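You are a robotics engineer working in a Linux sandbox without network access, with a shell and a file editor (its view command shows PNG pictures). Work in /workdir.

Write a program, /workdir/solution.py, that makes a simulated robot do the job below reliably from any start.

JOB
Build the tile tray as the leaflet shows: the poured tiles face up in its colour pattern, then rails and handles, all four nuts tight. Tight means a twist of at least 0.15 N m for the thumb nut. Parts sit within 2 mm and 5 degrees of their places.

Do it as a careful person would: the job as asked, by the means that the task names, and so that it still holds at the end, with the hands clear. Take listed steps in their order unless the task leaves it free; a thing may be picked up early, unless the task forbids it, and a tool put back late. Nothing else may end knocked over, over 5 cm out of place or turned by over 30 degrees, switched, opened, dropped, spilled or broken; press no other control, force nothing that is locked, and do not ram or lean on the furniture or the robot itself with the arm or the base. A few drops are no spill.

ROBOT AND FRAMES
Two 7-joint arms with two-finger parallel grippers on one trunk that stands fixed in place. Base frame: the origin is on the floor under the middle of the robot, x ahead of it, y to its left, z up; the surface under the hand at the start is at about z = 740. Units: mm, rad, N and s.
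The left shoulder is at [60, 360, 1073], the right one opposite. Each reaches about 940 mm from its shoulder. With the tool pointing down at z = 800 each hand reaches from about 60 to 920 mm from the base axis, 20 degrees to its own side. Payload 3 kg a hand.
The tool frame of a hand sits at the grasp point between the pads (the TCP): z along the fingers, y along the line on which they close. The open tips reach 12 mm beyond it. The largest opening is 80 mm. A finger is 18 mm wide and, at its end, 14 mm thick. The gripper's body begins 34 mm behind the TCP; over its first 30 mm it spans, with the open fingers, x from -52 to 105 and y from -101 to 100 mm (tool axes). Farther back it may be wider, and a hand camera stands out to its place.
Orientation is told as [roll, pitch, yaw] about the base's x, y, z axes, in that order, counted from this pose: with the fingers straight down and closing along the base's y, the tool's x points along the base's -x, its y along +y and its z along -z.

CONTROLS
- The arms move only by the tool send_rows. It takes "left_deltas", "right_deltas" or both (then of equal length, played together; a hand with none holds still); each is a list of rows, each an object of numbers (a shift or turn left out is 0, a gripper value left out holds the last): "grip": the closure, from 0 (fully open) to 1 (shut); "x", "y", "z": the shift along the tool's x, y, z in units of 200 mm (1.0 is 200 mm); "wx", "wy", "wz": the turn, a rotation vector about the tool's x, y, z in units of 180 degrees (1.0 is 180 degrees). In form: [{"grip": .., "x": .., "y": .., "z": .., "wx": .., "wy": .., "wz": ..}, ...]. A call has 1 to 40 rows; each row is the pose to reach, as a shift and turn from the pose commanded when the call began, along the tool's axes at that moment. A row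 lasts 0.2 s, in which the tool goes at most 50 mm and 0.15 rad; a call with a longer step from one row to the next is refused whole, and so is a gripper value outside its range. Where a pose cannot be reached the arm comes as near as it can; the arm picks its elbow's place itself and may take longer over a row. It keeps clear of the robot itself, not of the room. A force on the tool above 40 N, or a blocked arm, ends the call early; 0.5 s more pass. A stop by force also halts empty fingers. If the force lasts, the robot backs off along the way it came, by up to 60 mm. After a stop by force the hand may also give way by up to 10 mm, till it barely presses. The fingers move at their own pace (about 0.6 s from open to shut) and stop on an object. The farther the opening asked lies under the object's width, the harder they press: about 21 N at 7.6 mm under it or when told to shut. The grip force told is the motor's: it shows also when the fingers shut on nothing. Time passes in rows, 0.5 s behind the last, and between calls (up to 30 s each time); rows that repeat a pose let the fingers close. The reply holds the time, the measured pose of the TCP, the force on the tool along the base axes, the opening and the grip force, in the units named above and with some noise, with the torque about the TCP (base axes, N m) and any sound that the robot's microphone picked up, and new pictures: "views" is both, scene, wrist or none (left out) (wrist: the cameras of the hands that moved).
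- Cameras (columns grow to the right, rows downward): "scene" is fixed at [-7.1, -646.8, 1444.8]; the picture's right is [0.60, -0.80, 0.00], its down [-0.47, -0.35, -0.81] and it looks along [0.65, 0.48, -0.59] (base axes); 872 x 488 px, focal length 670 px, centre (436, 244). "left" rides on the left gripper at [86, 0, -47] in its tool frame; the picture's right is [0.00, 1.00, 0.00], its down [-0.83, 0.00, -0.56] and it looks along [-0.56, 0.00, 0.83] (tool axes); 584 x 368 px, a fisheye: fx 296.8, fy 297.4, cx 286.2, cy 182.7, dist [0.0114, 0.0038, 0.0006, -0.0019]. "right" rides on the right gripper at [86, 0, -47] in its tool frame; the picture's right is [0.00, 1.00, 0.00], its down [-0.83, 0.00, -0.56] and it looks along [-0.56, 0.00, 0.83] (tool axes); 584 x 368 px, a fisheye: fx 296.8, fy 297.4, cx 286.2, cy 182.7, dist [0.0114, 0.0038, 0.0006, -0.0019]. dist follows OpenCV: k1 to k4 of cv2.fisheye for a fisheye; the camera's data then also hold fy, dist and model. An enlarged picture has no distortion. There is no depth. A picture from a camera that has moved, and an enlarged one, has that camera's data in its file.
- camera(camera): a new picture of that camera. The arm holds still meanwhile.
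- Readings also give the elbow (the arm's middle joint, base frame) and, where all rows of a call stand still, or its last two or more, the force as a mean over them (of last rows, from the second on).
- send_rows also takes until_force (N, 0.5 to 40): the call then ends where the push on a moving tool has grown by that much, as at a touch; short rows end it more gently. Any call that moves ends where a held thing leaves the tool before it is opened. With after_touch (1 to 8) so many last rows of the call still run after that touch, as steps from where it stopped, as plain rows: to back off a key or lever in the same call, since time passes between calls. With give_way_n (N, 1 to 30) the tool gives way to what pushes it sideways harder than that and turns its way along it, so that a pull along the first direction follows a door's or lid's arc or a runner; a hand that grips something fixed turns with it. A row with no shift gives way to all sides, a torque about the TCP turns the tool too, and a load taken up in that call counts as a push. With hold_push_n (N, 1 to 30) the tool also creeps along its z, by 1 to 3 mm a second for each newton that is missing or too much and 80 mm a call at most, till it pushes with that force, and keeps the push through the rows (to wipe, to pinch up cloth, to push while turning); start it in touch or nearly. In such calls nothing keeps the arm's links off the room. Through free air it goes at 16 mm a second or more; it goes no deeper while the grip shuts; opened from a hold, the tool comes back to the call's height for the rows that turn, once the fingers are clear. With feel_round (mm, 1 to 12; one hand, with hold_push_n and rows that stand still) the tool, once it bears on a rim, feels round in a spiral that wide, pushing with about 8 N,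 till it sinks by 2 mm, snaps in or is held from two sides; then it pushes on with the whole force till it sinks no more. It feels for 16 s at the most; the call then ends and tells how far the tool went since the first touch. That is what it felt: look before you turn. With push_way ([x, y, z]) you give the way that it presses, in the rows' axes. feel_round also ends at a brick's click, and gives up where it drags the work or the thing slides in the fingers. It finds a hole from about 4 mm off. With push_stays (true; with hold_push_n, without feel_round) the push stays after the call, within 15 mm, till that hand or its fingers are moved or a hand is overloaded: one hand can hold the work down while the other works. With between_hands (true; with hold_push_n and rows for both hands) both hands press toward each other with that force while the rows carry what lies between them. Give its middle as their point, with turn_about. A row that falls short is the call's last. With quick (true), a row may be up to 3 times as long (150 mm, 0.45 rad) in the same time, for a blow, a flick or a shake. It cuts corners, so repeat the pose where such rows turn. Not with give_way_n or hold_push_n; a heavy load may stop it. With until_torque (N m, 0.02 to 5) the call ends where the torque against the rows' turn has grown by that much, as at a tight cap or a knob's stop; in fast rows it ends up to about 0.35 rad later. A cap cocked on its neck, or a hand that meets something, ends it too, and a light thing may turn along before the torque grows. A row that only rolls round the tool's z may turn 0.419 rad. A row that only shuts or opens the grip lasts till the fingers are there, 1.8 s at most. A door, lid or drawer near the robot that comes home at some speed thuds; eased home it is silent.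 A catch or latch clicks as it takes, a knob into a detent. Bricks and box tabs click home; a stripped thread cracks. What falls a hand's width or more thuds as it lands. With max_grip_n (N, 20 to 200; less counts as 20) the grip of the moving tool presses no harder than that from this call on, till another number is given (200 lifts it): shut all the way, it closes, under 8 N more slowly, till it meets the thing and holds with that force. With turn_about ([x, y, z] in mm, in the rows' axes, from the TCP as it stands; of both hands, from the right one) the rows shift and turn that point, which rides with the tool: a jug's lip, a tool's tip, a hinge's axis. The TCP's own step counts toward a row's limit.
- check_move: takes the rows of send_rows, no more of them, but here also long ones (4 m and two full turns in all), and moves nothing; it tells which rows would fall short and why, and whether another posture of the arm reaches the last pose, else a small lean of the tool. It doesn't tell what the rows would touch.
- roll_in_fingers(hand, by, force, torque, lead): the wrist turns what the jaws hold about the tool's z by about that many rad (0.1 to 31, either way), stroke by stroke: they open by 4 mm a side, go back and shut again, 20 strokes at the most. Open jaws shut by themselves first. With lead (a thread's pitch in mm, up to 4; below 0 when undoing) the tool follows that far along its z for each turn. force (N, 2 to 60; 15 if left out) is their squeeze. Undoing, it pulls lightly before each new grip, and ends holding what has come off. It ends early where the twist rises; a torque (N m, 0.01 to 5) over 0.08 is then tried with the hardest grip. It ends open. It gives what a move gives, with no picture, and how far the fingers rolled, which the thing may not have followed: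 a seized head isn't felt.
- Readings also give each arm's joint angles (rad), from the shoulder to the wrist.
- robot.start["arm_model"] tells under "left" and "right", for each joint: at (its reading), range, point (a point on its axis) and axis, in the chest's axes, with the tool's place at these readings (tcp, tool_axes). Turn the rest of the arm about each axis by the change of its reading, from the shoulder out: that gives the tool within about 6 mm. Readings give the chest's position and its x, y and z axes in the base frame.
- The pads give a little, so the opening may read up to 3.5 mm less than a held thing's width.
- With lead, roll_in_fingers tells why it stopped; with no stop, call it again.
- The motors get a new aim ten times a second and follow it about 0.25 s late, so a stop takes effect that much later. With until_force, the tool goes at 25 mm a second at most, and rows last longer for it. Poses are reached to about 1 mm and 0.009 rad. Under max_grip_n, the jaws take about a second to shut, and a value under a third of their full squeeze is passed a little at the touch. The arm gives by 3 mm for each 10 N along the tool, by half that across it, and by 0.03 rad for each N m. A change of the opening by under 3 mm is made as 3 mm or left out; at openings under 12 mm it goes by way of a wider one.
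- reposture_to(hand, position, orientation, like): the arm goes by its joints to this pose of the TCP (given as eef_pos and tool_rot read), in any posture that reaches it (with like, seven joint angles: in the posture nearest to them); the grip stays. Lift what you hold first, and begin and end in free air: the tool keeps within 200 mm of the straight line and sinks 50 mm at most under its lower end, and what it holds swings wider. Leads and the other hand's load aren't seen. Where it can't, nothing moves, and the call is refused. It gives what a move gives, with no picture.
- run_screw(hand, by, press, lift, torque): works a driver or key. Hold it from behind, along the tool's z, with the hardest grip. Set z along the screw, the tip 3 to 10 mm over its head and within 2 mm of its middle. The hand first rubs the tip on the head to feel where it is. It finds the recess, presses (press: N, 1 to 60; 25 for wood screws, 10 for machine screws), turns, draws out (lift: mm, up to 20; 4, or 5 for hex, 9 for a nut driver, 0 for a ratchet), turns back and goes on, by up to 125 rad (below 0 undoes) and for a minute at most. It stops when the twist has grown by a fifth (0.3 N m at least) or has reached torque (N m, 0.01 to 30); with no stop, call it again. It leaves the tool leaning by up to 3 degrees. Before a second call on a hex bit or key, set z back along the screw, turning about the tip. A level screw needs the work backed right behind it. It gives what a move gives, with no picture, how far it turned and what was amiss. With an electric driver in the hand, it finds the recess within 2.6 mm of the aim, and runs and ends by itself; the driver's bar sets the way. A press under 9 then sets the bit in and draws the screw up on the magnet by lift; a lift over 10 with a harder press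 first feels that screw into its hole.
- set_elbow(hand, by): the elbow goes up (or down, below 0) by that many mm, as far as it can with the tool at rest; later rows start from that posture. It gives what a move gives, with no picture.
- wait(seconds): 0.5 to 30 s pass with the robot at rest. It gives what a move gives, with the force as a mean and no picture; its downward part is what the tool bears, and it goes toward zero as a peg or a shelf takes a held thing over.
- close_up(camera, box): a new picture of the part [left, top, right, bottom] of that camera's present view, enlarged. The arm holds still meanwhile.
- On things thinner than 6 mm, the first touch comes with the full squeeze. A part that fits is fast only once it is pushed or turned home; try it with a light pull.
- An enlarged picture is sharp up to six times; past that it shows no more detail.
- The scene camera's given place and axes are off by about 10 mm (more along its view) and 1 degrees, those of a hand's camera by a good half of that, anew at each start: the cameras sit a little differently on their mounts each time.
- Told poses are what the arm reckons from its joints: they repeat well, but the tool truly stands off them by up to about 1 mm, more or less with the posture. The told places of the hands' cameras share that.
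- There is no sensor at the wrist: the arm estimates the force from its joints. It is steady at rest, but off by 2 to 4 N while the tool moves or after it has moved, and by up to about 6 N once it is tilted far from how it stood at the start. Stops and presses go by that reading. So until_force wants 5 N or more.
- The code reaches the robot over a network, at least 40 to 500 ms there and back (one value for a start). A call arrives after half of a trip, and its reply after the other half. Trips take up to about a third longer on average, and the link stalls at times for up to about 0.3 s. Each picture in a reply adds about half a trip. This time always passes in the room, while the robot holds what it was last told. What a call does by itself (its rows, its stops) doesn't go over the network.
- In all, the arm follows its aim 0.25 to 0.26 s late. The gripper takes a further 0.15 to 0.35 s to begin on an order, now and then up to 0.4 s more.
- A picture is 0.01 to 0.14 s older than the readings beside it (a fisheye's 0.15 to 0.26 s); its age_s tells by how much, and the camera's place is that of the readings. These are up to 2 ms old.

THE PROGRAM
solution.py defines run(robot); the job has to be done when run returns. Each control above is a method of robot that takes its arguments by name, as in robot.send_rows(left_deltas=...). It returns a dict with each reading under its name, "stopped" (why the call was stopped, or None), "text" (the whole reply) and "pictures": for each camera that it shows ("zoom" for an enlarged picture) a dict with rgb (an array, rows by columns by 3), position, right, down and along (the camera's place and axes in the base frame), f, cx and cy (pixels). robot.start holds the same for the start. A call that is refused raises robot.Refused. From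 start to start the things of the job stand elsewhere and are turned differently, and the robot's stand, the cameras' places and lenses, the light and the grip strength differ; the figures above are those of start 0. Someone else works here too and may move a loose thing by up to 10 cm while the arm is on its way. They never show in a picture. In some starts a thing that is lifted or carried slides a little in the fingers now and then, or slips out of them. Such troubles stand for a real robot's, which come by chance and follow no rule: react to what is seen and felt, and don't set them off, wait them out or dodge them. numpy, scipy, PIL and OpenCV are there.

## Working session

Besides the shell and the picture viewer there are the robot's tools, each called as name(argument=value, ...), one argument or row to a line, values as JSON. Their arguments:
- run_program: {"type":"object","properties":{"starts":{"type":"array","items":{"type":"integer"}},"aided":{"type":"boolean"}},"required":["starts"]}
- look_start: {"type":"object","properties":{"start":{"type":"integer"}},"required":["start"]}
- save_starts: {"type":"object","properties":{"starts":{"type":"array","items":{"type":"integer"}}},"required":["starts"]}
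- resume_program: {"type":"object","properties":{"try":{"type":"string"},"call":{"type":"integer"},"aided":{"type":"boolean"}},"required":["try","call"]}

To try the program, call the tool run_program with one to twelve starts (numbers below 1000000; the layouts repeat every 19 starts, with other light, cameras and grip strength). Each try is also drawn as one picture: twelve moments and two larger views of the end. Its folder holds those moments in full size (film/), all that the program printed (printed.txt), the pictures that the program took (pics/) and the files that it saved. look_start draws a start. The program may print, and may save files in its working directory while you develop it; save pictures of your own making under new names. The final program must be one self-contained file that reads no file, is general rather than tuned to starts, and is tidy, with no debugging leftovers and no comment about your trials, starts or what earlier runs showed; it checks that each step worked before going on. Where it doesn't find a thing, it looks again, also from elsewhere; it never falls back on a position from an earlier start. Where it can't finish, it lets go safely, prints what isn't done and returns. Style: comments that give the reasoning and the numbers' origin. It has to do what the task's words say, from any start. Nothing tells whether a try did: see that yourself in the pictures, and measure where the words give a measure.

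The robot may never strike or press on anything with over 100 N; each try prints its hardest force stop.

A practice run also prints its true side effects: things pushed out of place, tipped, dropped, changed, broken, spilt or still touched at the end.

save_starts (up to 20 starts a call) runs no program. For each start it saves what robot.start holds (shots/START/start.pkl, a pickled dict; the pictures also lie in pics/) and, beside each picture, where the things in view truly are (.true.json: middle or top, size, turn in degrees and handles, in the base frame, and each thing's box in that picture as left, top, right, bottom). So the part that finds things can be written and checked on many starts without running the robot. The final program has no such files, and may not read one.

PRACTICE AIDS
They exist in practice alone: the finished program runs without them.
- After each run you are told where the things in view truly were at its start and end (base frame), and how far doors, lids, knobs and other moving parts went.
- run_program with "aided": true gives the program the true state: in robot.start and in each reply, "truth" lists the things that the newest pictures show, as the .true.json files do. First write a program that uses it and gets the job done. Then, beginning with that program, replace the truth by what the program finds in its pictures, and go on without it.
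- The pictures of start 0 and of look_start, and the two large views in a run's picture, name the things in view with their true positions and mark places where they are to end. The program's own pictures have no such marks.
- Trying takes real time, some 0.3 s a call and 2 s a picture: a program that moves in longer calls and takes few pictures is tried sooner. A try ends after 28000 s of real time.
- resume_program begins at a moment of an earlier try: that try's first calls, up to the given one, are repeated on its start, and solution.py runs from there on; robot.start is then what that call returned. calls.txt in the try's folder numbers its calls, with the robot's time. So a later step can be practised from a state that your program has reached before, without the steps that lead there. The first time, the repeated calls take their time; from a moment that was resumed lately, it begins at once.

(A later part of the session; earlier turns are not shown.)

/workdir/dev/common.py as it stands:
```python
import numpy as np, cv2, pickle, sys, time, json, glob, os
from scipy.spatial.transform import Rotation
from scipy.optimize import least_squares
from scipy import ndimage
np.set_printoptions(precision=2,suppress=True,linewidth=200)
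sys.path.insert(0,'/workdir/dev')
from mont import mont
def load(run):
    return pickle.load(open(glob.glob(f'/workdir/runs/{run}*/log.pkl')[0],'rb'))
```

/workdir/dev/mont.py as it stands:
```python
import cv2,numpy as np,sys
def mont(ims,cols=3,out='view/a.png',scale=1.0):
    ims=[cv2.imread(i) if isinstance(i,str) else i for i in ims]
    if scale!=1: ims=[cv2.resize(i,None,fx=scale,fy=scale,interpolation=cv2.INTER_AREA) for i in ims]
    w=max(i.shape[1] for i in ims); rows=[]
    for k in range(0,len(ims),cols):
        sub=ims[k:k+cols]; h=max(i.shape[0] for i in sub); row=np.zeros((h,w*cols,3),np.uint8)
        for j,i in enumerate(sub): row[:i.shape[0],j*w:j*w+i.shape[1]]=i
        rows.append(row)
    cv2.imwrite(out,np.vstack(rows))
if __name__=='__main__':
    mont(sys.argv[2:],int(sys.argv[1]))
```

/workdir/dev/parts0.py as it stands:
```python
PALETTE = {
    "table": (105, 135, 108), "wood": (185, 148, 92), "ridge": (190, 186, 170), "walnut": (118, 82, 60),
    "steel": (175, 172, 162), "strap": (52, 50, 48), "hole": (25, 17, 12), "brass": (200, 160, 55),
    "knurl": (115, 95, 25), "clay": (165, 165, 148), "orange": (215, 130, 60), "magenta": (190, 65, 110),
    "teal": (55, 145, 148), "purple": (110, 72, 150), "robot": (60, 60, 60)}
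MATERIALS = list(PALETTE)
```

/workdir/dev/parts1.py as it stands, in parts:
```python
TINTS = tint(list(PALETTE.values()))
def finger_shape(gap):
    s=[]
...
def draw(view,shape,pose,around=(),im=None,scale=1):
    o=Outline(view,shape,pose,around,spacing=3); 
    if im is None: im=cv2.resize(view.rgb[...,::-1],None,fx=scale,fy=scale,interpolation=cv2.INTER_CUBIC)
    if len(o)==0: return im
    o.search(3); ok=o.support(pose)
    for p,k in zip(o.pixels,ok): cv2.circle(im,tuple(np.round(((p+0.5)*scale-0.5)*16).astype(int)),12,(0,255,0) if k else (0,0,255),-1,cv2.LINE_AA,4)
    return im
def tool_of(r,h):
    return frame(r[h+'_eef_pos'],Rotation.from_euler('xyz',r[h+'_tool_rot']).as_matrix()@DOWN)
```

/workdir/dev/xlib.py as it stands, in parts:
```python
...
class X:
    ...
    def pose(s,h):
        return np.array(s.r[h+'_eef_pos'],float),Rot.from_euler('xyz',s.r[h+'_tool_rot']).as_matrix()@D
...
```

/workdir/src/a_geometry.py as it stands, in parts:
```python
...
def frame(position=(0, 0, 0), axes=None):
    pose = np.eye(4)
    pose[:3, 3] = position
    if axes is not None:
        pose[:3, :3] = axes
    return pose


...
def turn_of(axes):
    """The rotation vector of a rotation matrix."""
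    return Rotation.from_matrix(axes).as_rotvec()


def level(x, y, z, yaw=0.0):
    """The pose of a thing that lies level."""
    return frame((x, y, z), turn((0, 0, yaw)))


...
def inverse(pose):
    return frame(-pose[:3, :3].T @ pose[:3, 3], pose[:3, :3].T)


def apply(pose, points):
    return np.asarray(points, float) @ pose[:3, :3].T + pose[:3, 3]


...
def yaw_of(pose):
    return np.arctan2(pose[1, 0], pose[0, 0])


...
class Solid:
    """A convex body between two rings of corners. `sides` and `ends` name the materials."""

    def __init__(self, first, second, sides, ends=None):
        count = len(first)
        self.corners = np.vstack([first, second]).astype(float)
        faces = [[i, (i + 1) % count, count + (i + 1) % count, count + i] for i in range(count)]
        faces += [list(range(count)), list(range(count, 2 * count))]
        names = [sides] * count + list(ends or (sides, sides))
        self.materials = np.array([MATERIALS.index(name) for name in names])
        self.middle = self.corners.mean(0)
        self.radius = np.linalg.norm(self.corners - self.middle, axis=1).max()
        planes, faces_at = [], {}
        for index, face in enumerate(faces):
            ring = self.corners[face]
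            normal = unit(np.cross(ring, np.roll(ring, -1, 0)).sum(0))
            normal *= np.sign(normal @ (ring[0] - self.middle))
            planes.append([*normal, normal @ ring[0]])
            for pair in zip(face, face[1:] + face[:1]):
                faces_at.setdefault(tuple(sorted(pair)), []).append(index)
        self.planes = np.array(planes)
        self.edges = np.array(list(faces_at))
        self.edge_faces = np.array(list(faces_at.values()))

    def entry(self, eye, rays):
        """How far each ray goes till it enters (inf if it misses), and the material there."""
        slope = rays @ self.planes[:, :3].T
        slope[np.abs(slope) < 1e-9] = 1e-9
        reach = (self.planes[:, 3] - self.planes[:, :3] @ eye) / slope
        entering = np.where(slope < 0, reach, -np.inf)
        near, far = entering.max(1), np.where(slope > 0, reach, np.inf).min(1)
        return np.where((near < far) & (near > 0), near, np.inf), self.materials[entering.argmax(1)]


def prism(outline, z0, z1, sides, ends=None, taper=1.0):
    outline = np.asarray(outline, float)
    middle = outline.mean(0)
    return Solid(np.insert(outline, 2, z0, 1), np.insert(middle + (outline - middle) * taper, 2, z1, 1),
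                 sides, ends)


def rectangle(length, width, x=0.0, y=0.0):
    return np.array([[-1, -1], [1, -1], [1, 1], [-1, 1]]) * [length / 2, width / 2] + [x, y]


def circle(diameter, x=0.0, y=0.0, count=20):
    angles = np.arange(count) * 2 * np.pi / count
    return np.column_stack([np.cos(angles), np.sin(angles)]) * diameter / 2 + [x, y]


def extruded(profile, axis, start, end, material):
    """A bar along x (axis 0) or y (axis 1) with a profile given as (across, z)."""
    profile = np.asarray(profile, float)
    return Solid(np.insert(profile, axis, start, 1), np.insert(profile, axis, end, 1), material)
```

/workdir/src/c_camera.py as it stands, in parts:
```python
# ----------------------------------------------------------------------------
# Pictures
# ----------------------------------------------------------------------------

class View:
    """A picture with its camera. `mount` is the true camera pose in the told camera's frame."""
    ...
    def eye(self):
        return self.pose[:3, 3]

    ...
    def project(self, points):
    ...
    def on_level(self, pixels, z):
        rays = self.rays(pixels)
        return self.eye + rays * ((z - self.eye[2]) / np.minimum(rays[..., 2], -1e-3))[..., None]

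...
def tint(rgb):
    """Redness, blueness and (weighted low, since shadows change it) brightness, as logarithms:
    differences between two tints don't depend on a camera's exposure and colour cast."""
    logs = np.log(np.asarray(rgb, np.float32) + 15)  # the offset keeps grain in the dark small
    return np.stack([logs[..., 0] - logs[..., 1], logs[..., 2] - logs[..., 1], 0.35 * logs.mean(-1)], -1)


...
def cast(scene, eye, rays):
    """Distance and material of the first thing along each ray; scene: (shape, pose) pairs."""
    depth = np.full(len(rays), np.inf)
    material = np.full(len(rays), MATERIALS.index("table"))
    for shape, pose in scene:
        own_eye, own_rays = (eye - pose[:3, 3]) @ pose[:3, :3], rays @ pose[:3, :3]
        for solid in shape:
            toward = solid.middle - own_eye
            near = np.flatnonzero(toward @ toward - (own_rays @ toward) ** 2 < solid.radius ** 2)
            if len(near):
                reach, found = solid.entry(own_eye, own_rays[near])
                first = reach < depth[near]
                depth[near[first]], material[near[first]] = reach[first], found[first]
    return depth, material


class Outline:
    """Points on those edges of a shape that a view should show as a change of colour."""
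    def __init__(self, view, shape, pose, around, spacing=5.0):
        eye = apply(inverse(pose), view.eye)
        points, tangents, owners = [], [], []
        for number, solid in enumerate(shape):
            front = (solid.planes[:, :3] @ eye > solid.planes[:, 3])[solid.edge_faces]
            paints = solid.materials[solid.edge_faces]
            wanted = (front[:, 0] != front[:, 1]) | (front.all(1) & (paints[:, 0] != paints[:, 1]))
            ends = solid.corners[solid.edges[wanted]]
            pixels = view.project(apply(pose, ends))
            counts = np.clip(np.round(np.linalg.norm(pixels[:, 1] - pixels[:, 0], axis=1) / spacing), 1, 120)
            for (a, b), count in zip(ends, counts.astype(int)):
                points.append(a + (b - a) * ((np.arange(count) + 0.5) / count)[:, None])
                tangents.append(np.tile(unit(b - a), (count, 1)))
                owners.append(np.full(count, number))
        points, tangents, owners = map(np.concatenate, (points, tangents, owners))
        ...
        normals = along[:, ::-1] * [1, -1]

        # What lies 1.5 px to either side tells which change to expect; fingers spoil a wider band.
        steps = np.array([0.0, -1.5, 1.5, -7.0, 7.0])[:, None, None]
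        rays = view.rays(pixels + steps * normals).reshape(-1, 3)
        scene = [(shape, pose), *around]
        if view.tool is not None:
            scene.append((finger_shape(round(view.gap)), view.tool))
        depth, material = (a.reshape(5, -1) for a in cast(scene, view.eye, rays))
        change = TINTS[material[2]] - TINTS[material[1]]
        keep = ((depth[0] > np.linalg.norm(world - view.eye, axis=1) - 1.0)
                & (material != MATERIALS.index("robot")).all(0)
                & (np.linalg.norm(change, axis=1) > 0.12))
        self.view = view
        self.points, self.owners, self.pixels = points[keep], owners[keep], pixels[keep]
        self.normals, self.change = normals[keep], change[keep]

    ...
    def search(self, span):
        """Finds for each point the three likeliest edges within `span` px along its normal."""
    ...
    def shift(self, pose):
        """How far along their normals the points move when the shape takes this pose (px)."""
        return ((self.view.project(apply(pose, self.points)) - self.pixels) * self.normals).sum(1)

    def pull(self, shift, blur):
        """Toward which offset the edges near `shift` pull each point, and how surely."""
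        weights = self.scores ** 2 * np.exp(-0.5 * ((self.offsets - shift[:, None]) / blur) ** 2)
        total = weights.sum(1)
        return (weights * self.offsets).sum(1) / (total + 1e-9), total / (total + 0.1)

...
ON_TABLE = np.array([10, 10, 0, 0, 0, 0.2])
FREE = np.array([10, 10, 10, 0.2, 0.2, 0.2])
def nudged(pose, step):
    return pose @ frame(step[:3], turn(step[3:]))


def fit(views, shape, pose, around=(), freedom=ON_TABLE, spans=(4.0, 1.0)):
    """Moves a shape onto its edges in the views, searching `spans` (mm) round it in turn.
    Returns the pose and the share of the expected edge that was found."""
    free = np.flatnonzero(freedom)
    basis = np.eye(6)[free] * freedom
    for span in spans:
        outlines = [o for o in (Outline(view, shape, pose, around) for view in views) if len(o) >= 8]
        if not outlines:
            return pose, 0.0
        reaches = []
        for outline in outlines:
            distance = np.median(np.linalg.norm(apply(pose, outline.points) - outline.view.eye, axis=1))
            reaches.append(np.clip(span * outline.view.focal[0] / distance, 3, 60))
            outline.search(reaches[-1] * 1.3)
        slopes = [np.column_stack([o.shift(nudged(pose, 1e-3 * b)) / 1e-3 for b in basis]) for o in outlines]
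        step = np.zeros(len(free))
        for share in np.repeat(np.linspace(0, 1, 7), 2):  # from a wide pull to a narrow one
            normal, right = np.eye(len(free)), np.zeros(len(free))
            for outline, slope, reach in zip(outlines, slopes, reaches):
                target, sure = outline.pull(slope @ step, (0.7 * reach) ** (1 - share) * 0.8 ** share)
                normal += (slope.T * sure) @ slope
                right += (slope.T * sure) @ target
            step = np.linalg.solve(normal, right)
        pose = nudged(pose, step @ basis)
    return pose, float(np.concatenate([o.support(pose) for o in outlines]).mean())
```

View /workdir/view/a.png

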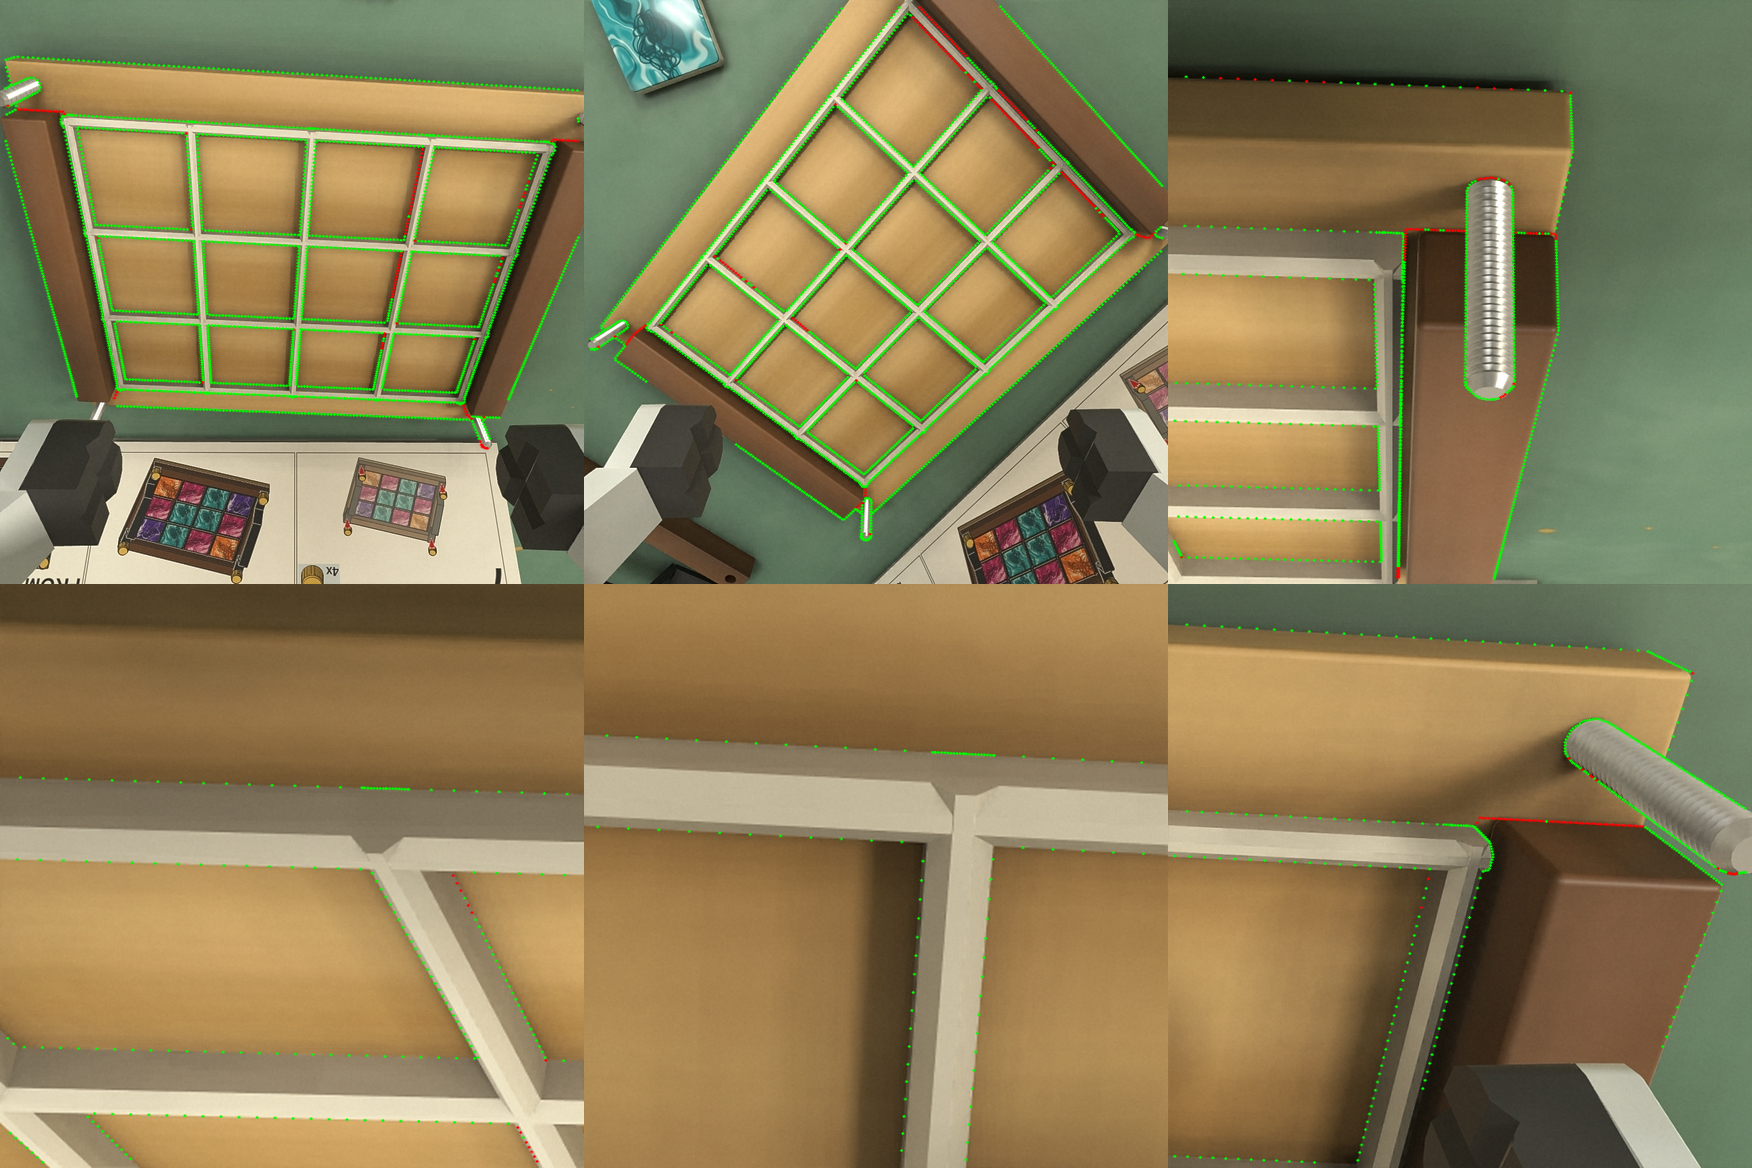

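```bash
cd /workdir; cat >> dev/parts1.py <<'E'
def bevelled(width,z0,z1,at=0.0,b=0.6):
    w=width/2
    return np.array([[b-w,z0],[w-b,z0],[w,z0+b],[w,z1-b],[w-b,z1],[b-w,z1],[-w,z1-b],[-w,z0+b]])+[at,0]
def tray_shape(d):
    s=[extruded(bevelled(d['W'],d['b'],d['t']),0,-d['L']/2,d['L']/2,'wood')]
    w,t,h,c,P=d['w']/2,d['t'],d['h'],d['c'],d['P']
    prof=np.array([[-w,t],[w,t],[w,t+h-d['cz']],[w-c,t+h],[c-w,t+h],[-w,t+h-d['cz']]])
    for i in range(5): s.append(extruded(prof+[(i-2)*P,0],1,-1.5*P-w,1.5*P+w,'ridge'))
    for j in range(4): s.append(extruded(prof+[(j-1.5)*P,0],0,-2*P-w,2*P+w,'ridge'))
    for a in(-1,1):
        s.append(extruded(bevelled(d['ew'],t,t+d['eh'],a*d['ex']),1,-d['el']/2,d['el']/2,'walnut'))
        for b in(-1,1):
            s.append(prism(circle(d['sd'],a*d['sx'],b*d['sy'],12),t,d['sh']-1.5,'steel'))
            s.append(prism(circle(d['sd'],a*d['sx'],b*d['sy'],12),d['sh']-1.5,d['sh'],'steel',taper=0.6))
    return s
def fit_dims(make,d,keys,items,iters=6,verbose=True):
    """items: [view, pose, freedom, blur, around]"""
    n=len(keys)
    for it in range(iters):
        shape=make(d); A=[]; N=np.eye(n)*1.0; R=np.zeros(n); shapes=[make({**d,k:d[k]+0.01}) for k in keys]
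        for v,T,fr,bl,ar in items:
            o=Outline(v,shape,T,ar); blur=(3 if it<iters/2 else 1.2)*bl; o.search(blur*2)
            tgt,w=o.pull(np.zeros(len(o)),blur); J=np.zeros((len(o),n)); idx=[]
            for p,ow in zip(o.points,o.owners):
                e=shape[ow].edges; a,b=shape[ow].corners[e[:,0]],shape[ow].corners[e[:,1]]
                u=np.clip(((p-a)*(b-a)).sum(1)/((b-a)**2).sum(1),0,1); k=np.argmin(np.linalg.norm(a+(b-a)*u[:,None]-p,axis=1)); idx.append((ow,*e[k],u[k]))
            for j,s2 in enumerate(shapes):
                p2=np.array([s2[ow].corners[a]*(1-u)+s2[ow].corners[b]*u for ow,a,b,u in idx])
                J[:,j]=((v.project(apply(T,p2))-o.pixels)*o.normals).sum(1)/0.01
            Jp=np.column_stack([o.shift(nudged(T,1e-3*b))/1e-3 for b in np.eye(6)*fr])
            Hpp=(Jp.T*w)@Jp+np.eye(6); Hpd=(Jp.T*w)@J; bp=(Jp.T*w)@tgt
            N+=(J.T*w)@J-Hpd.T@np.linalg.solve(Hpp,Hpd); R+=(J.T*w)@tgt-Hpd.T@np.linalg.solve(Hpp,bp)
            A.append((Hpp,Hpd,bp))
        dd=np.linalg.solve(N,R)
        for item,(Hpp,Hpd,bp) in zip(items,A): item[1]=nudged(item[1],np.linalg.solve(Hpp,bp-Hpd@dd)*item[2])
        for k,x in zip(keys,dd): d[k]+=x
    print({k:round(float(x),2) for k,x in d.items()})
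def handeye(told,seen,T0,verbose=True):
    def res(x):
        M=nudged(np.eye(4),x[:6]); T=nudged(T0,[x[6],x[7],x[8],0,0,x[9]]); out=[]
        for a,b in zip(told,seen):
            E=inverse(T)@a@M@b; out.append([*E[:3,3]/0.3,*turn_of(E[:3,:3])/0.0015])
        return np.concatenate([np.ravel(out),[x[8]/5]])
    r=least_squares(res,np.zeros(10),x_scale=[1,1,1,.01,.01,.01,1,1,1,.01])
    if verbose:
        print('mount',r.x[:3],r.x[3:6]*1000,'tray',nudged(T0,[*r.x[6:9],0,0,0])[:3,3],r.x[9]*1000,'rms',np.sqrt((r.fun[:-1].reshape(-1,6)**2).mean(0))*[.3,.3,.3,1.5,1.5,1.5])
    return nudged(np.eye(4),r.x[:6]),nudged(T0,[*r.x[6:9],0,0,r.x[9]])
NOMINAL=frame([85.7,0,-47.5],np.array([[0,1,0],[-0.8268,0,-0.5624],[-0.5624,0,0.8268]]).T)
E
cat > t6.py <<'E'
for f in('dev/common.py','dev/parts0.py','src/a_geometry.py','src/c_camera.py','dev/parts1.py'): exec(open(f).read())
d=dict(L=257.6,W=204,b=2,t=12,w=4,h=6,c=1.1,cz=1.5,P=53,ew=20,el=166,ex=119,eh=16,sd=6,sx=119,sy=93,sh=41)
L=load('006')
cal={'left':np.array([-3.6,7.5,-4.1,0.001,0.0025,-0.007]),'right':np.array([8.5,-1.8,-11.4,0.001,-0.0046,0.0016])}
V=[]
for tag,r,pics in L:
    h='right' if tag.startswith('rcal') else 'left'
    if 'zoom' in pics and ('cal' in tag or tag in('low_corner','low_ridge','top_ridge','top_corner')):
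        V.append((h,tag,View(pics['zoom'],nudged(np.eye(4),cal[h]),tool_of(r,h))))
T0=level(551.8,18,740,np.radians(-92.6))
items=[]
for h,tag,v in V:
    fr=FREE*([1]*6 if 'cal' in tag else [.03,.03,.03,.003,.003,.003])
    T,q=fit([v],tray_shape(d),T0,freedom=fr,spans=(4,1.5,1))
    items.append([v,T,fr,1 if 'cal' in tag else 3,[]])
fit_dims(tray_shape,d,[k for k in d if k not in('P','t')],items)
M={}
for hand in('left','right'):
    sel=[(v,it[1]) for (h,tag,v),it in zip(V,items) if h==hand and 'cal' in tag]
    seen=[inverse(v.pose)@T for v,T in sel]
    handeye([v.tool@NOMINAL for v,T in sel],seen,T0)
    M[hand],T=handeye([v.told for v,T in sel],seen,T0)
    for (v,_),b in zip(sel,seen):
        E=inverse(T)@v.told@M[hand]@b; G=inverse(v.tool@NOMINAL)@v.told; print('  ',E[:3,3],turn_of(E[:3,:3])*1000,'|',G[:3,3],turn_of(G[:3,:3])*1000)
pickle.dump(M,open('dev/m006.pkl','wb'))
E
python3 t6.py
```

```text
{'L': 257.03, 'W': 204.29, 'b': 2.36, 't': 12.0, 'w': 3.92, 'h': 5.88, 'c': 1.11, 'cz': 1.55, 'P': 53.0, 'ew': 20.54, 'el': 165.02, 'ex': 118.52, 'eh': 15.28, 'sd': 5.93, 'sx': 118.98, 'sy': 93.04, 'sh': 40.68}
mount [-4.02  6.64 -3.99] [-2.61  4.15 -9.04] tray [551.61  18.32 740.81] 0.28551708238366375 rms [0.14 0.19 0.25 1.26 0.73 0.91]
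mount [-4.08  6.87 -3.81] [ -1.86   4.45 -10.02] tray [552.03  18.05 740.78] 1.6298868257280217 rms [0.13 0.13 0.27 1.19 0.75 0.77]
   [-0.06  0.3  -0.17] [ 1.41 -0.62 -0.26] | [-0.2   0.08  0.06] [-1.03  0.2  -0.1 ]
   [-0.01 -0.01  0.68] [ 0.99 -0.25  0.16] | [-0.31 -0.11 -0.42] [-2.22 -0.68 -0.99]
   [-0.19 -0.07  0.03] [-0.51  0.71  0.41] | [ 0.15 -0.15  0.24] [-1.41  0.24  0.08]
   [-0.02 -0.07 -0.03] [1.36 0.13 0.77] | [ 0.25  0.31 -0.15] [0.88 0.08 0.11]
   [ 0.12  0.07 -0.11] [1.58 0.8  0.79] | [ 0.33 -0.02 -0.19] [ 1.74  0.8  -0.46]
   [ 0.14 -0.03 -0.33] [ 0.37 -0.17 -0.96] | [-0.08  0.36  0.35] [-0.52  1.88 -0.23]
   [0.17 0.05 0.02] [-1.58 -1.9  -0.68] | [-0.42 -0.05 -0.28] [-0.87 -0.11 -1.12]
   [-0.1  -0.05  0.23] [-1.05 -0.24 -1.39] | [-0.08 -0.04 -0.07] [-1.2  -1.26  0.52]
   [-0.19  0.02 -0.02] [-0.55  0.57  0.13] | [-0.39 -0.09  0.03] [-0.7   0.24  0.72]
   [ 0.13 -0.21 -0.29] [ 1.59 -0.11  1.04] | [-0.19  0.07 -0.17] [-1.59  0.2  -1.04]
mount [  8.57  -2.1  -10.49] [-0.33 -5.09  1.97] tray [551.55  18.02 740.65] 2.4675500935466648 rms [0.14 0.14 0.17 1.11 0.47 0.52]
mount [ 8.53 -2.15 -9.83] [-0.23 -4.6   2.69] tray [551.26  17.39 739.74] 2.437835498678464 rms [0.11 0.2  0.19 1.3  0.59 0.73]
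   [-0.21  0.3  -0.22] [ 2.13 -0.19 -0.09] | [-0.4  -0.53 -0.12] [-0.36 -0.3  -0.42]
   [ 0.17  0.25 -0.04] [ 0.88  0.81 -0.19] | [-0.84 -0.4   0.3 ] [-1.3  -0.51 -0.46]
   [ 0.09 -0.06  0.15] [-0.86 -0.85 -0.64] | [-0.24 -0.91 -0.1 ] [ 0.26 -1.49 -0.96]
   [-0.03 -0.15  0.37] [ 1.02  0.02 -0.45] | [ 0.57 -0.41 -0.29] [ 0.37 -0.43 -1.02]
   [ 0.01  0.08 -0.13] [ 2.15 -0.91 -0.8 ] | [ 1.01 -0.13  0.47] [ 1.04 -1.28  0.16]
   [-0.03 -0.2  -0.01] [0.4  0.39 1.26] | [-0.43 -0.87  0.09] [-0.15  0.34 -1.58]
   [-0.01 -0.23 -0.11] [-0.07  0.19  0.9 ] | [-0.65 -0.29  0.34] [-0.37  0.04 -0.53]
```

```bash
cd /workdir; cat >> dev/parts1.py <<'E'
def rail_shape(d):
    return [extruded(bevelled(d['w'],0,d['h'],b=0.4),0,-d['L']/2,d['L']/2,'walnut')]+[prism(circle(d['hd'],a*d['hx'],0,16),d['h']-1,d['h']+0.02,'hole') for a in(-1,1)]
def handle_shape(d):
    w=d['w']/2; s=[extruded([[-d['x2'],d['h']-d['bt']],[d['x2'],d['h']-d['bt']],[d['x2'],d['h']],[-d['x2'],d['h']]],1,-w,w,'strap')]
    for a in(-1,1):
        s.append(prism(rectangle(d['L']/2-d['x1']+d['rt'],d['w'],a*(d['L']/2+d['x1']-d['rt'])/2),0,d['ft'],'strap'))
        s.append(extruded([[a*d['x1'],d['ft']],[a*(d['x1']-d['rt']),d['ft']],[a*(d['x2']-d['rt']),d['h']-1],[a*d['x2'],d['h']-1]],1,-w,w,'strap'))
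    return s
def nut_shape(d):
    return [prism(circle(d['D'],count=24),0,d['h1'],'knurl'),prism(circle(d['D2'],count=24),d['h1'],d['h'],'knurl',('knurl','brass'),taper=d['tp'])]
def tile_outline(a,r):
    return np.array([np.sign([np.cos(m),np.sin(m)])*(a/2-r)+r*np.array([np.cos(m+k),np.sin(m+k)]) for m in np.pi/4+np.arange(4)*np.pi/2 for k in(-np.pi/4,0,np.pi/4)])
def tile_shape(d,c='orange'):
    o=tile_outline(d['a'],d['r'])
    return [prism(o,0,d['h1'],'clay'),prism(o,d['h1'],d['h'],c)]
E
cat > t7.py <<'E'
for f in('dev/common.py','dev/parts0.py','src/a_geometry.py','src/c_camera.py','dev/parts1.py'): exec(open(f).read())
L=load('006'); M=pickle.load(open('dev/m006.pkl','rb'))
V={}
for tag,r,pics in L:
    h='right' if tag[0] in 'rhn' else 'left'
    if 'zoom' in pics: V[tag]=View(pics['zoom'],M[h],tool_of(r,h))
ims=[]
def go(make,d,keys,T0,tags,fr=np.array([.4,.4,.4,.002,.002,.002]),show=(0,)):
    T,q=fit([V[t] for t in tags],make(d),T0,spans=(3,1.5,1),freedom=np.array([5,5,.5,0,0,.1])); print(T[:3,3],np.degrees(yaw_of(T)),q)
    items=[[V[t],T,fr,1.5,[]] for t in tags]
    fit_dims(make,d,keys,items)
    for i in show: ims.append(draw(items[i][0],make(d),items[i][1]))
d=dict(L=258,w=18,h=16,hd=7.5,hx=119)
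go(rail_shape,d,list(d),level(487,-212,740,0),['htop','htop2','hside','hside2'],show=(1,))
d=dict(L=204,w=18,h=36,ft=4,x1=59,x2=50,rt=4,bt=6)
go(handle_shape,d,list(d),level(518,-262,740,np.radians(9)),['htop','htop2','hside','hside2'],show=(1,2,3))
d=dict(D=22,h1=14,D2=21,h=16,tp=0.9)
go(nut_shape,d,list(d),level(375,-298,740,0),['nuttop','nutside','htop2'],show=(0,1))
d=dict(a=48,r=2.5,h1=8,h=8.8)
go(tile_shape,d,list(d),level(527,243,740,np.radians(-2)),['low_tile'],show=(0,))
v=V['htop2']; print(v.on_level([769-584,1138-736],744),v.on_level([755-584,1138-736],744),v.on_level([784-584,1138-736],744))
mont(ims[:3]+ims[4:],3)
E
python3 t7.py
```

```text
[ 486.16 -212.78  739.77] 0.1466237094217749 0.624633431085044
{'L': 256.52, 'w': 16.22, 'h': 16.19, 'hd': 6.39, 'hx': 118.56}
[ 517.16 -262.01  739.5 ] 9.111310907539469 0.5152394775036284
{'L': 203.83, 'w': 17.65, 'h': 35.38, 'ft': 3.86, 'x1': 60.81, 'x2': 50.01, 'rt': 6.21, 'bt': 4.89}
[ 375.15 -298.53  738.24] 14.832759057551469 0.2835314091680815
{'D': 20.7, 'h1': 14.01, 'D2': 19.68, 'h': 14.66, 'tp': 0.98}
[527.34 242.75 740.51] -2.3209429490831184 0.5965909090909091
{'a': 48.08, 'r': 2.19, 'h1': 7.35, 'h': 7.87}
[ 424.68 -276.66  744.  ] [ 424.68 -280.62  744.  ] [ 424.69 -272.43  744.  ]
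```

View /workdir/view/a.png

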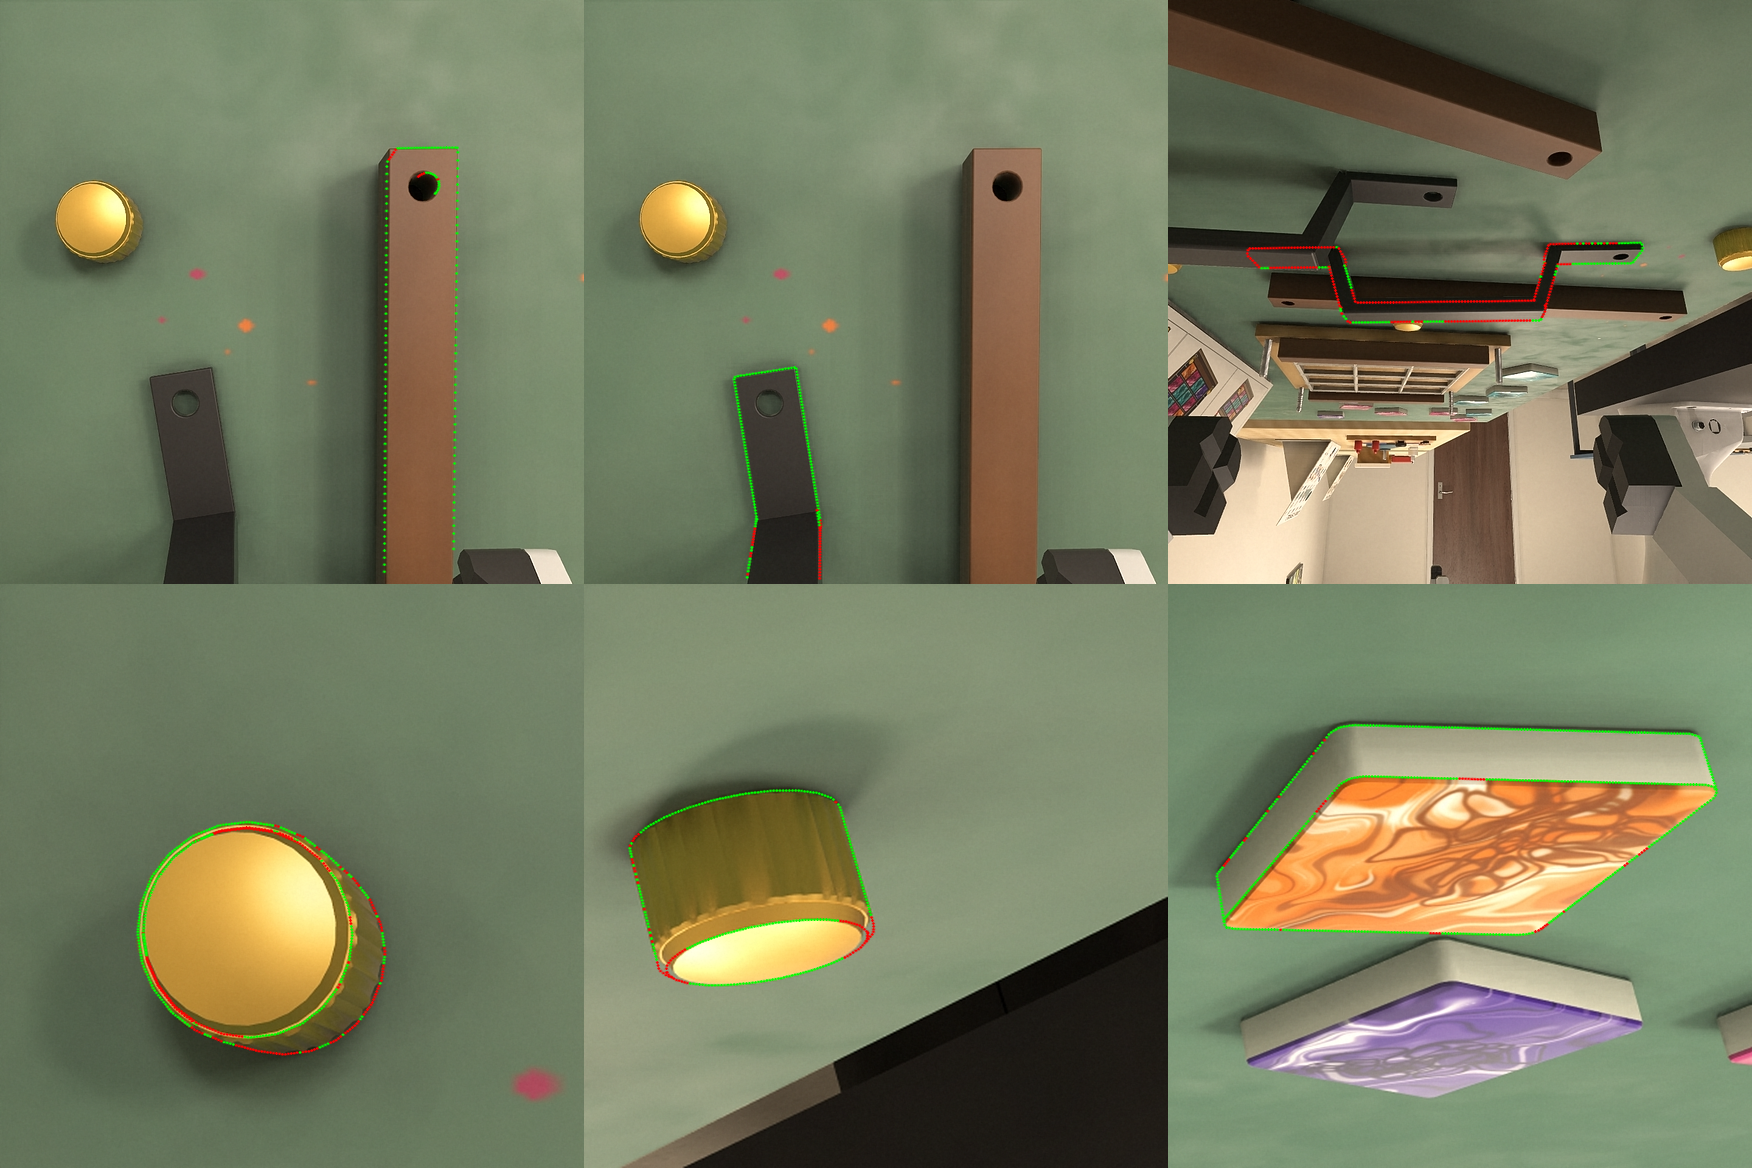

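```bash
cd /workdir; cat > t8.py <<'E'
for f in('dev/common.py','dev/parts0.py','src/a_geometry.py','src/c_camera.py','dev/parts1.py'): exec(open(f).read())
L=load('006'); M=pickle.load(open('dev/m006.pkl','rb'))
V={}
for tag,r,pics in L:
    h='right' if tag[0] in 'rhn' else 'left'
    if 'zoom' in pics and tag not in V: V[tag]=View(pics['zoom'],M[h],tool_of(r,h))
v=V['htop2']
for x in list(range(372,394,2))+list(range(450,464,2)): c=v.rgb[330:340,x].mean(0); print(x,c.round(),tint(c))
d=dict(L=258,w=18,h=16,hd=7.6,hx=119)
for t in ('htop','htop2'):
    T,q=fit([V[t]],rail_shape(d),level(487,-212,740,0),spans=(3,1.5,1)); print(t,T[:3,3],np.degrees(yaw_of(T)),q)
print(v.on_level([[408,186],[439,186],[423,171],[423,202],[423,149],[390,186],[457,186]],756))
print(V['htop'].on_level([[372.5,13],[370,456],[370,473.5]],756))
print(V['htop'].on_level([[254.5,133],[306,453.5]],744))
E
python3 t8.py
```

```text
372 [56. 62. 48.] [-0.08 -0.2   1.49]
374 [49. 55. 42.] [-0.09 -0.21  1.45]
376 [47. 50. 37.] [-0.06 -0.22  1.43]
378 [52. 48. 36.] [ 0.05 -0.23  1.43]
380 [54. 51. 37.] [ 0.05 -0.23  1.45]
382 [52. 48. 35.] [ 0.06 -0.24  1.43]
384 [55. 50. 35.] [ 0.08 -0.26  1.44]
386 [63. 50. 33.] [ 0.19 -0.31  1.45]
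388 [105.  74.  50.] [ 0.3  -0.31  1.57]
390 [139. 100.  74.] [ 0.29 -0.26  1.66]
392 [138.  98.  72.] [ 0.3  -0.26  1.66]
450 [147. 104.  76.] [ 0.31 -0.27  1.68]
452 [147. 104.  76.] [ 0.31 -0.27  1.68]
454 [143. 108.  79.] [ 0.25 -0.27  1.68]
456 [121. 122.  96.] [-0.01 -0.21  1.7 ]
458 [111. 124.  98.] [-0.09 -0.2   1.69]
460 [112. 124.  99.] [-0.09 -0.2   1.69]
462 [111. 124.  98.] [-0.1  -0.2   1.69]
htop [ 486.11 -212.46  740.  ] -0.07142859804384488 0.5450236966824644
htop2 [ 486.17 -213.22  740.  ] -0.0396177798128474 0.6492537313432836
[[ 366.97 -216.91  756.  ]
 [ 367.   -208.92  756.  ]
 [ 363.16 -213.08  756.  ]
 [ 371.08 -213.01  756.  ]
 [ 357.56 -213.13  756.  ]
 [ 366.96 -221.55  756.  ]
 [ 367.02 -204.29  756.  ]]
[[ 368.69 -212.38  756.  ]
 [ 605.42 -212.25  756.  ]
 [ 615.24 -212.19  756.  ]]
[[ 426.45 -275.85  744.  ]
 [ 609.19 -247.18  744.  ]]
```

```bash
cd /workdir; python3 - <<'E'
import re
s=open('src/a_geometry.py').read()
s=s.replace('''    """A convex body between two rings of corners. `sides` and `ends` name the materials."""

    def __init__(self, first, second, sides, ends=None):''','''    """A convex body between two rings of corners."""

    def __init__(self, first, second, material):''')
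s=s.replace('''        names = [sides] * count + list(ends or (sides, sides))
        self.materials = np.array([MATERIALS.index(name) for name in names])
''','''        self.material = list(PALETTE).index(material)
''')
s=s.replace('''    def entry(self, eye, rays):
        """How far each ray goes till it enters (inf if it misses), and the material there."""''','''    def looks(self, pose):
        """For each face its row of TINTS: faces that don't point up lie in shade."""
        return 2 * self.material + (self.planes[:, :3] @ pose[2, :3] < 0.5)

    def entry(self, eye, rays):
        """How far each ray goes till it enters (inf if it misses), and through which face."""''')
s=s.replace("self.materials[entering.argmax(1)]","entering.argmax(1)")
s=s.replace("def prism(outline, z0, z1, sides, ends=None, taper=1.0):","def prism(outline, z0, z1, material, taper=1.0):")
s=s.replace('''    return Solid(np.insert(outline, 2, z0, 1), np.insert(middle + (outline - middle) * taper, 2, z1, 1),
                 sides, ends)''','''    return Solid(np.insert(outline, 2, z0, 1), np.insert(middle + (outline - middle) * taper, 2, z1, 1), material)''')
open('src/a_geometry.py','w').write(s)
s=open('src/c_camera.py').read()
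s=s.replace('''    material = np.full(len(rays), MATERIALS.index("table"))''','''    look = np.zeros(len(rays), int)  # the table's, where no shape is hit''')
s=s.replace("reach, found = solid.entry","reach, face = solid.entry")
s=s.replace("depth[near[first]], material[near[first]] = reach[first], found[first]\n    return depth, material","depth[near[first]], look[near[first]] = reach[first], solid.looks(pose)[face[first]]\n    return depth, look")
s=s.replace('"""Distance and material of','"""Distance and look of')
s=s.replace("paints = solid.materials[solid.edge_faces]","looks = solid.looks(pose)[solid.edge_faces]").replace("paints[:, 0] != paints[:, 1]","looks[:, 0] != looks[:, 1]")
s=s.replace("depth, material = (a.reshape","depth, look = (a.reshape").replace("TINTS[material[2]] - TINTS[material[1]]","TINTS[look[2]] - TINTS[look[1]]").replace('(material != MATERIALS.index("robot")).all(0)','(look // 2 != list(PALETTE).index("robot")).all(0)')
s=s.replace('''

# ----------------------------------------------------------------------------
# Fitting''','''

TINTS = tint(list(PALETTE.values())).reshape(-1, 3)


# ----------------------------------------------------------------------------
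# Fitting''')
open('src/c_camera.py','w').write(s)
open('dev/parts0.py','w').write('''
PALETTE = {
    "table": ((105, 135, 108), (105, 135, 108)), "wood": ((185, 148, 92), (125, 103, 52)),
    "ridge": ((190, 186, 170), (140, 132, 114)), "walnut": ((125, 88, 64), (62, 48, 34)),
    "steel": ((175, 172, 162), (175, 172, 162)), "strap": ((58, 56, 54), (32, 33, 30)),
    "hole": ((25, 17, 12), (25, 17, 12)), "brass": ((215, 172, 62), (110, 95, 25)),
    "clay": ((195, 193, 180), (160, 161, 143)), "orange": ((215, 130, 60),) * 2,
    "magenta": ((190, 65, 110),) * 2, "teal": ((55, 145, 148),) * 2, "purple": ((110, 72, 150),) * 2,
    "robot": ((60, 60, 60),) * 2}
''')
s=open('dev/parts1.py').read()
s=s.replace("TINTS = tint(list(PALETTE.values()))\n","")
s=s.replace("""[prism(circle(d['D'],count=24),0,d['h1'],'knurl'),prism(circle(d['D2'],count=24),d['h1'],d['h'],'knurl',('knurl','brass'),taper=d['tp'])]""","""[prism(circle(d['D'],count=24),0,d['h1'],'brass'),prism(circle(d['D2'],count=24),d['h1'],d['h'],'brass')]""")
s=s.replace("extruded(bevelled(d['w'],0,d['h'],b=0.4),0,-d['L']/2,d['L']/2,'walnut')","prism(rectangle(d['L'],d['w']),0,d['h'],'walnut')")
s=s.replace("extruded(bevelled(d['W'],d['b'],d['t']),0,-d['L']/2,d['L']/2,'wood')","prism(rectangle(d['L'],d['W']),d['b'],d['t']-0.2,'wood')").replace("extruded(bevelled(d['ew'],t,t+d['eh'],a*d['ex']),1,-d['el']/2,d['el']/2,'walnut')","prism(rectangle(d['ew'],d['el'],a*d['ex']),t-0.2,t+d['eh'],'walnut')").replace("[[-w,t],[w,t],","[[-w,t-0.2],[w,t-0.2],")
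open('dev/parts1.py','w').write(s)
s=open('t7.py').read()
s=s.replace("hd=7.5","hd=8").replace("dict(D=22,h1=14,D2=21,h=16,tp=0.9)","dict(D=21,h1=13.3,D2=18,h=15.3)").replace("[.4,.4,.4,.002,.002,.002]","[.8,.8,.5,.002,.002,.002]").replace("freedom=np.array([5,5,.5,0,0,.1])","freedom=ON_TABLE").replace("x1=59,x2=50,rt=4,bt=6","x1=60.8,x2=50,rt=6,bt=5.5")
open('t7.py','w').write(s)
E
python3 t6.py | grep -v '^  '; python3 t7.py
```

```text
{'L': 257.59, 'W': 204.28, 'b': 2.28, 't': 12.0, 'w': 4.07, 'h': 5.57, 'c': 0.88, 'cz': 1.41, 'P': 53.0, 'ew': 20.74, 'el': 165.48, 'ex': 118.54, 'eh': 14.71, 'sd': 5.97, 'sx': 119.06, 'sy': 93.09, 'sh': 40.8}
mount [-4.05  6.91 -4.05] [ -1.32   4.31 -10.  ] tray [551.59  18.31 740.55] 1.2430791404686103 rms [0.15 0.2  0.18 0.83 0.84 0.79]
mount [-4.12  7.13 -3.86] [ -0.57   4.61 -10.98] tray [552.01  18.04 740.52] 2.588910716465497 rms [0.12 0.13 0.24 0.87 0.44 0.73]
mount [  8.44  -1.75 -10.71] [ 0.94 -4.51  2.17] tray [551.53  18.05 740.55] 2.3704301628042597 rms [0.15 0.15 0.14 0.4  0.46 0.44]
mount [  8.41  -1.8  -10.05] [ 1.03 -4.02  2.88] tray [551.25  17.41 739.64] 2.3438650643471473 rms [0.11 0.22 0.16 0.7  0.4  0.61]
[ 486.34 -212.82  740.  ] 0.12369611234848078 0.6544554455445545
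{'L': 256.74, 'w': 17.7, 'h': 15.84, 'hd': 7.4, 'hx': 118.54}
[ 517.28 -262.08  740.  ] 9.179031023778203 0.6236345580933466
{'L': 203.92, 'w': 17.71, 'h': 35.95, 'ft': 3.85, 'x1': 60.39, 'x2': 49.74, 'rt': 6.11, 'bt': 4.85}
[ 374.86 -299.16  740.  ] -0.8635570599177304 0.3357664233576642
{'D': 20.74, 'h1': 12.2, 'D2': 19.04, 'h': 14.63}
[528.14 243.15 740.  ] -2.1743683155446307 0.6471861471861472
{'a': 48.35, 'r': 2.2, 'h1': 7.39, 'h': 7.93}
[ 424.83 -276.72  744.  ] [ 424.82 -280.68  744.  ] [ 424.83 -272.48  744.  ]
```

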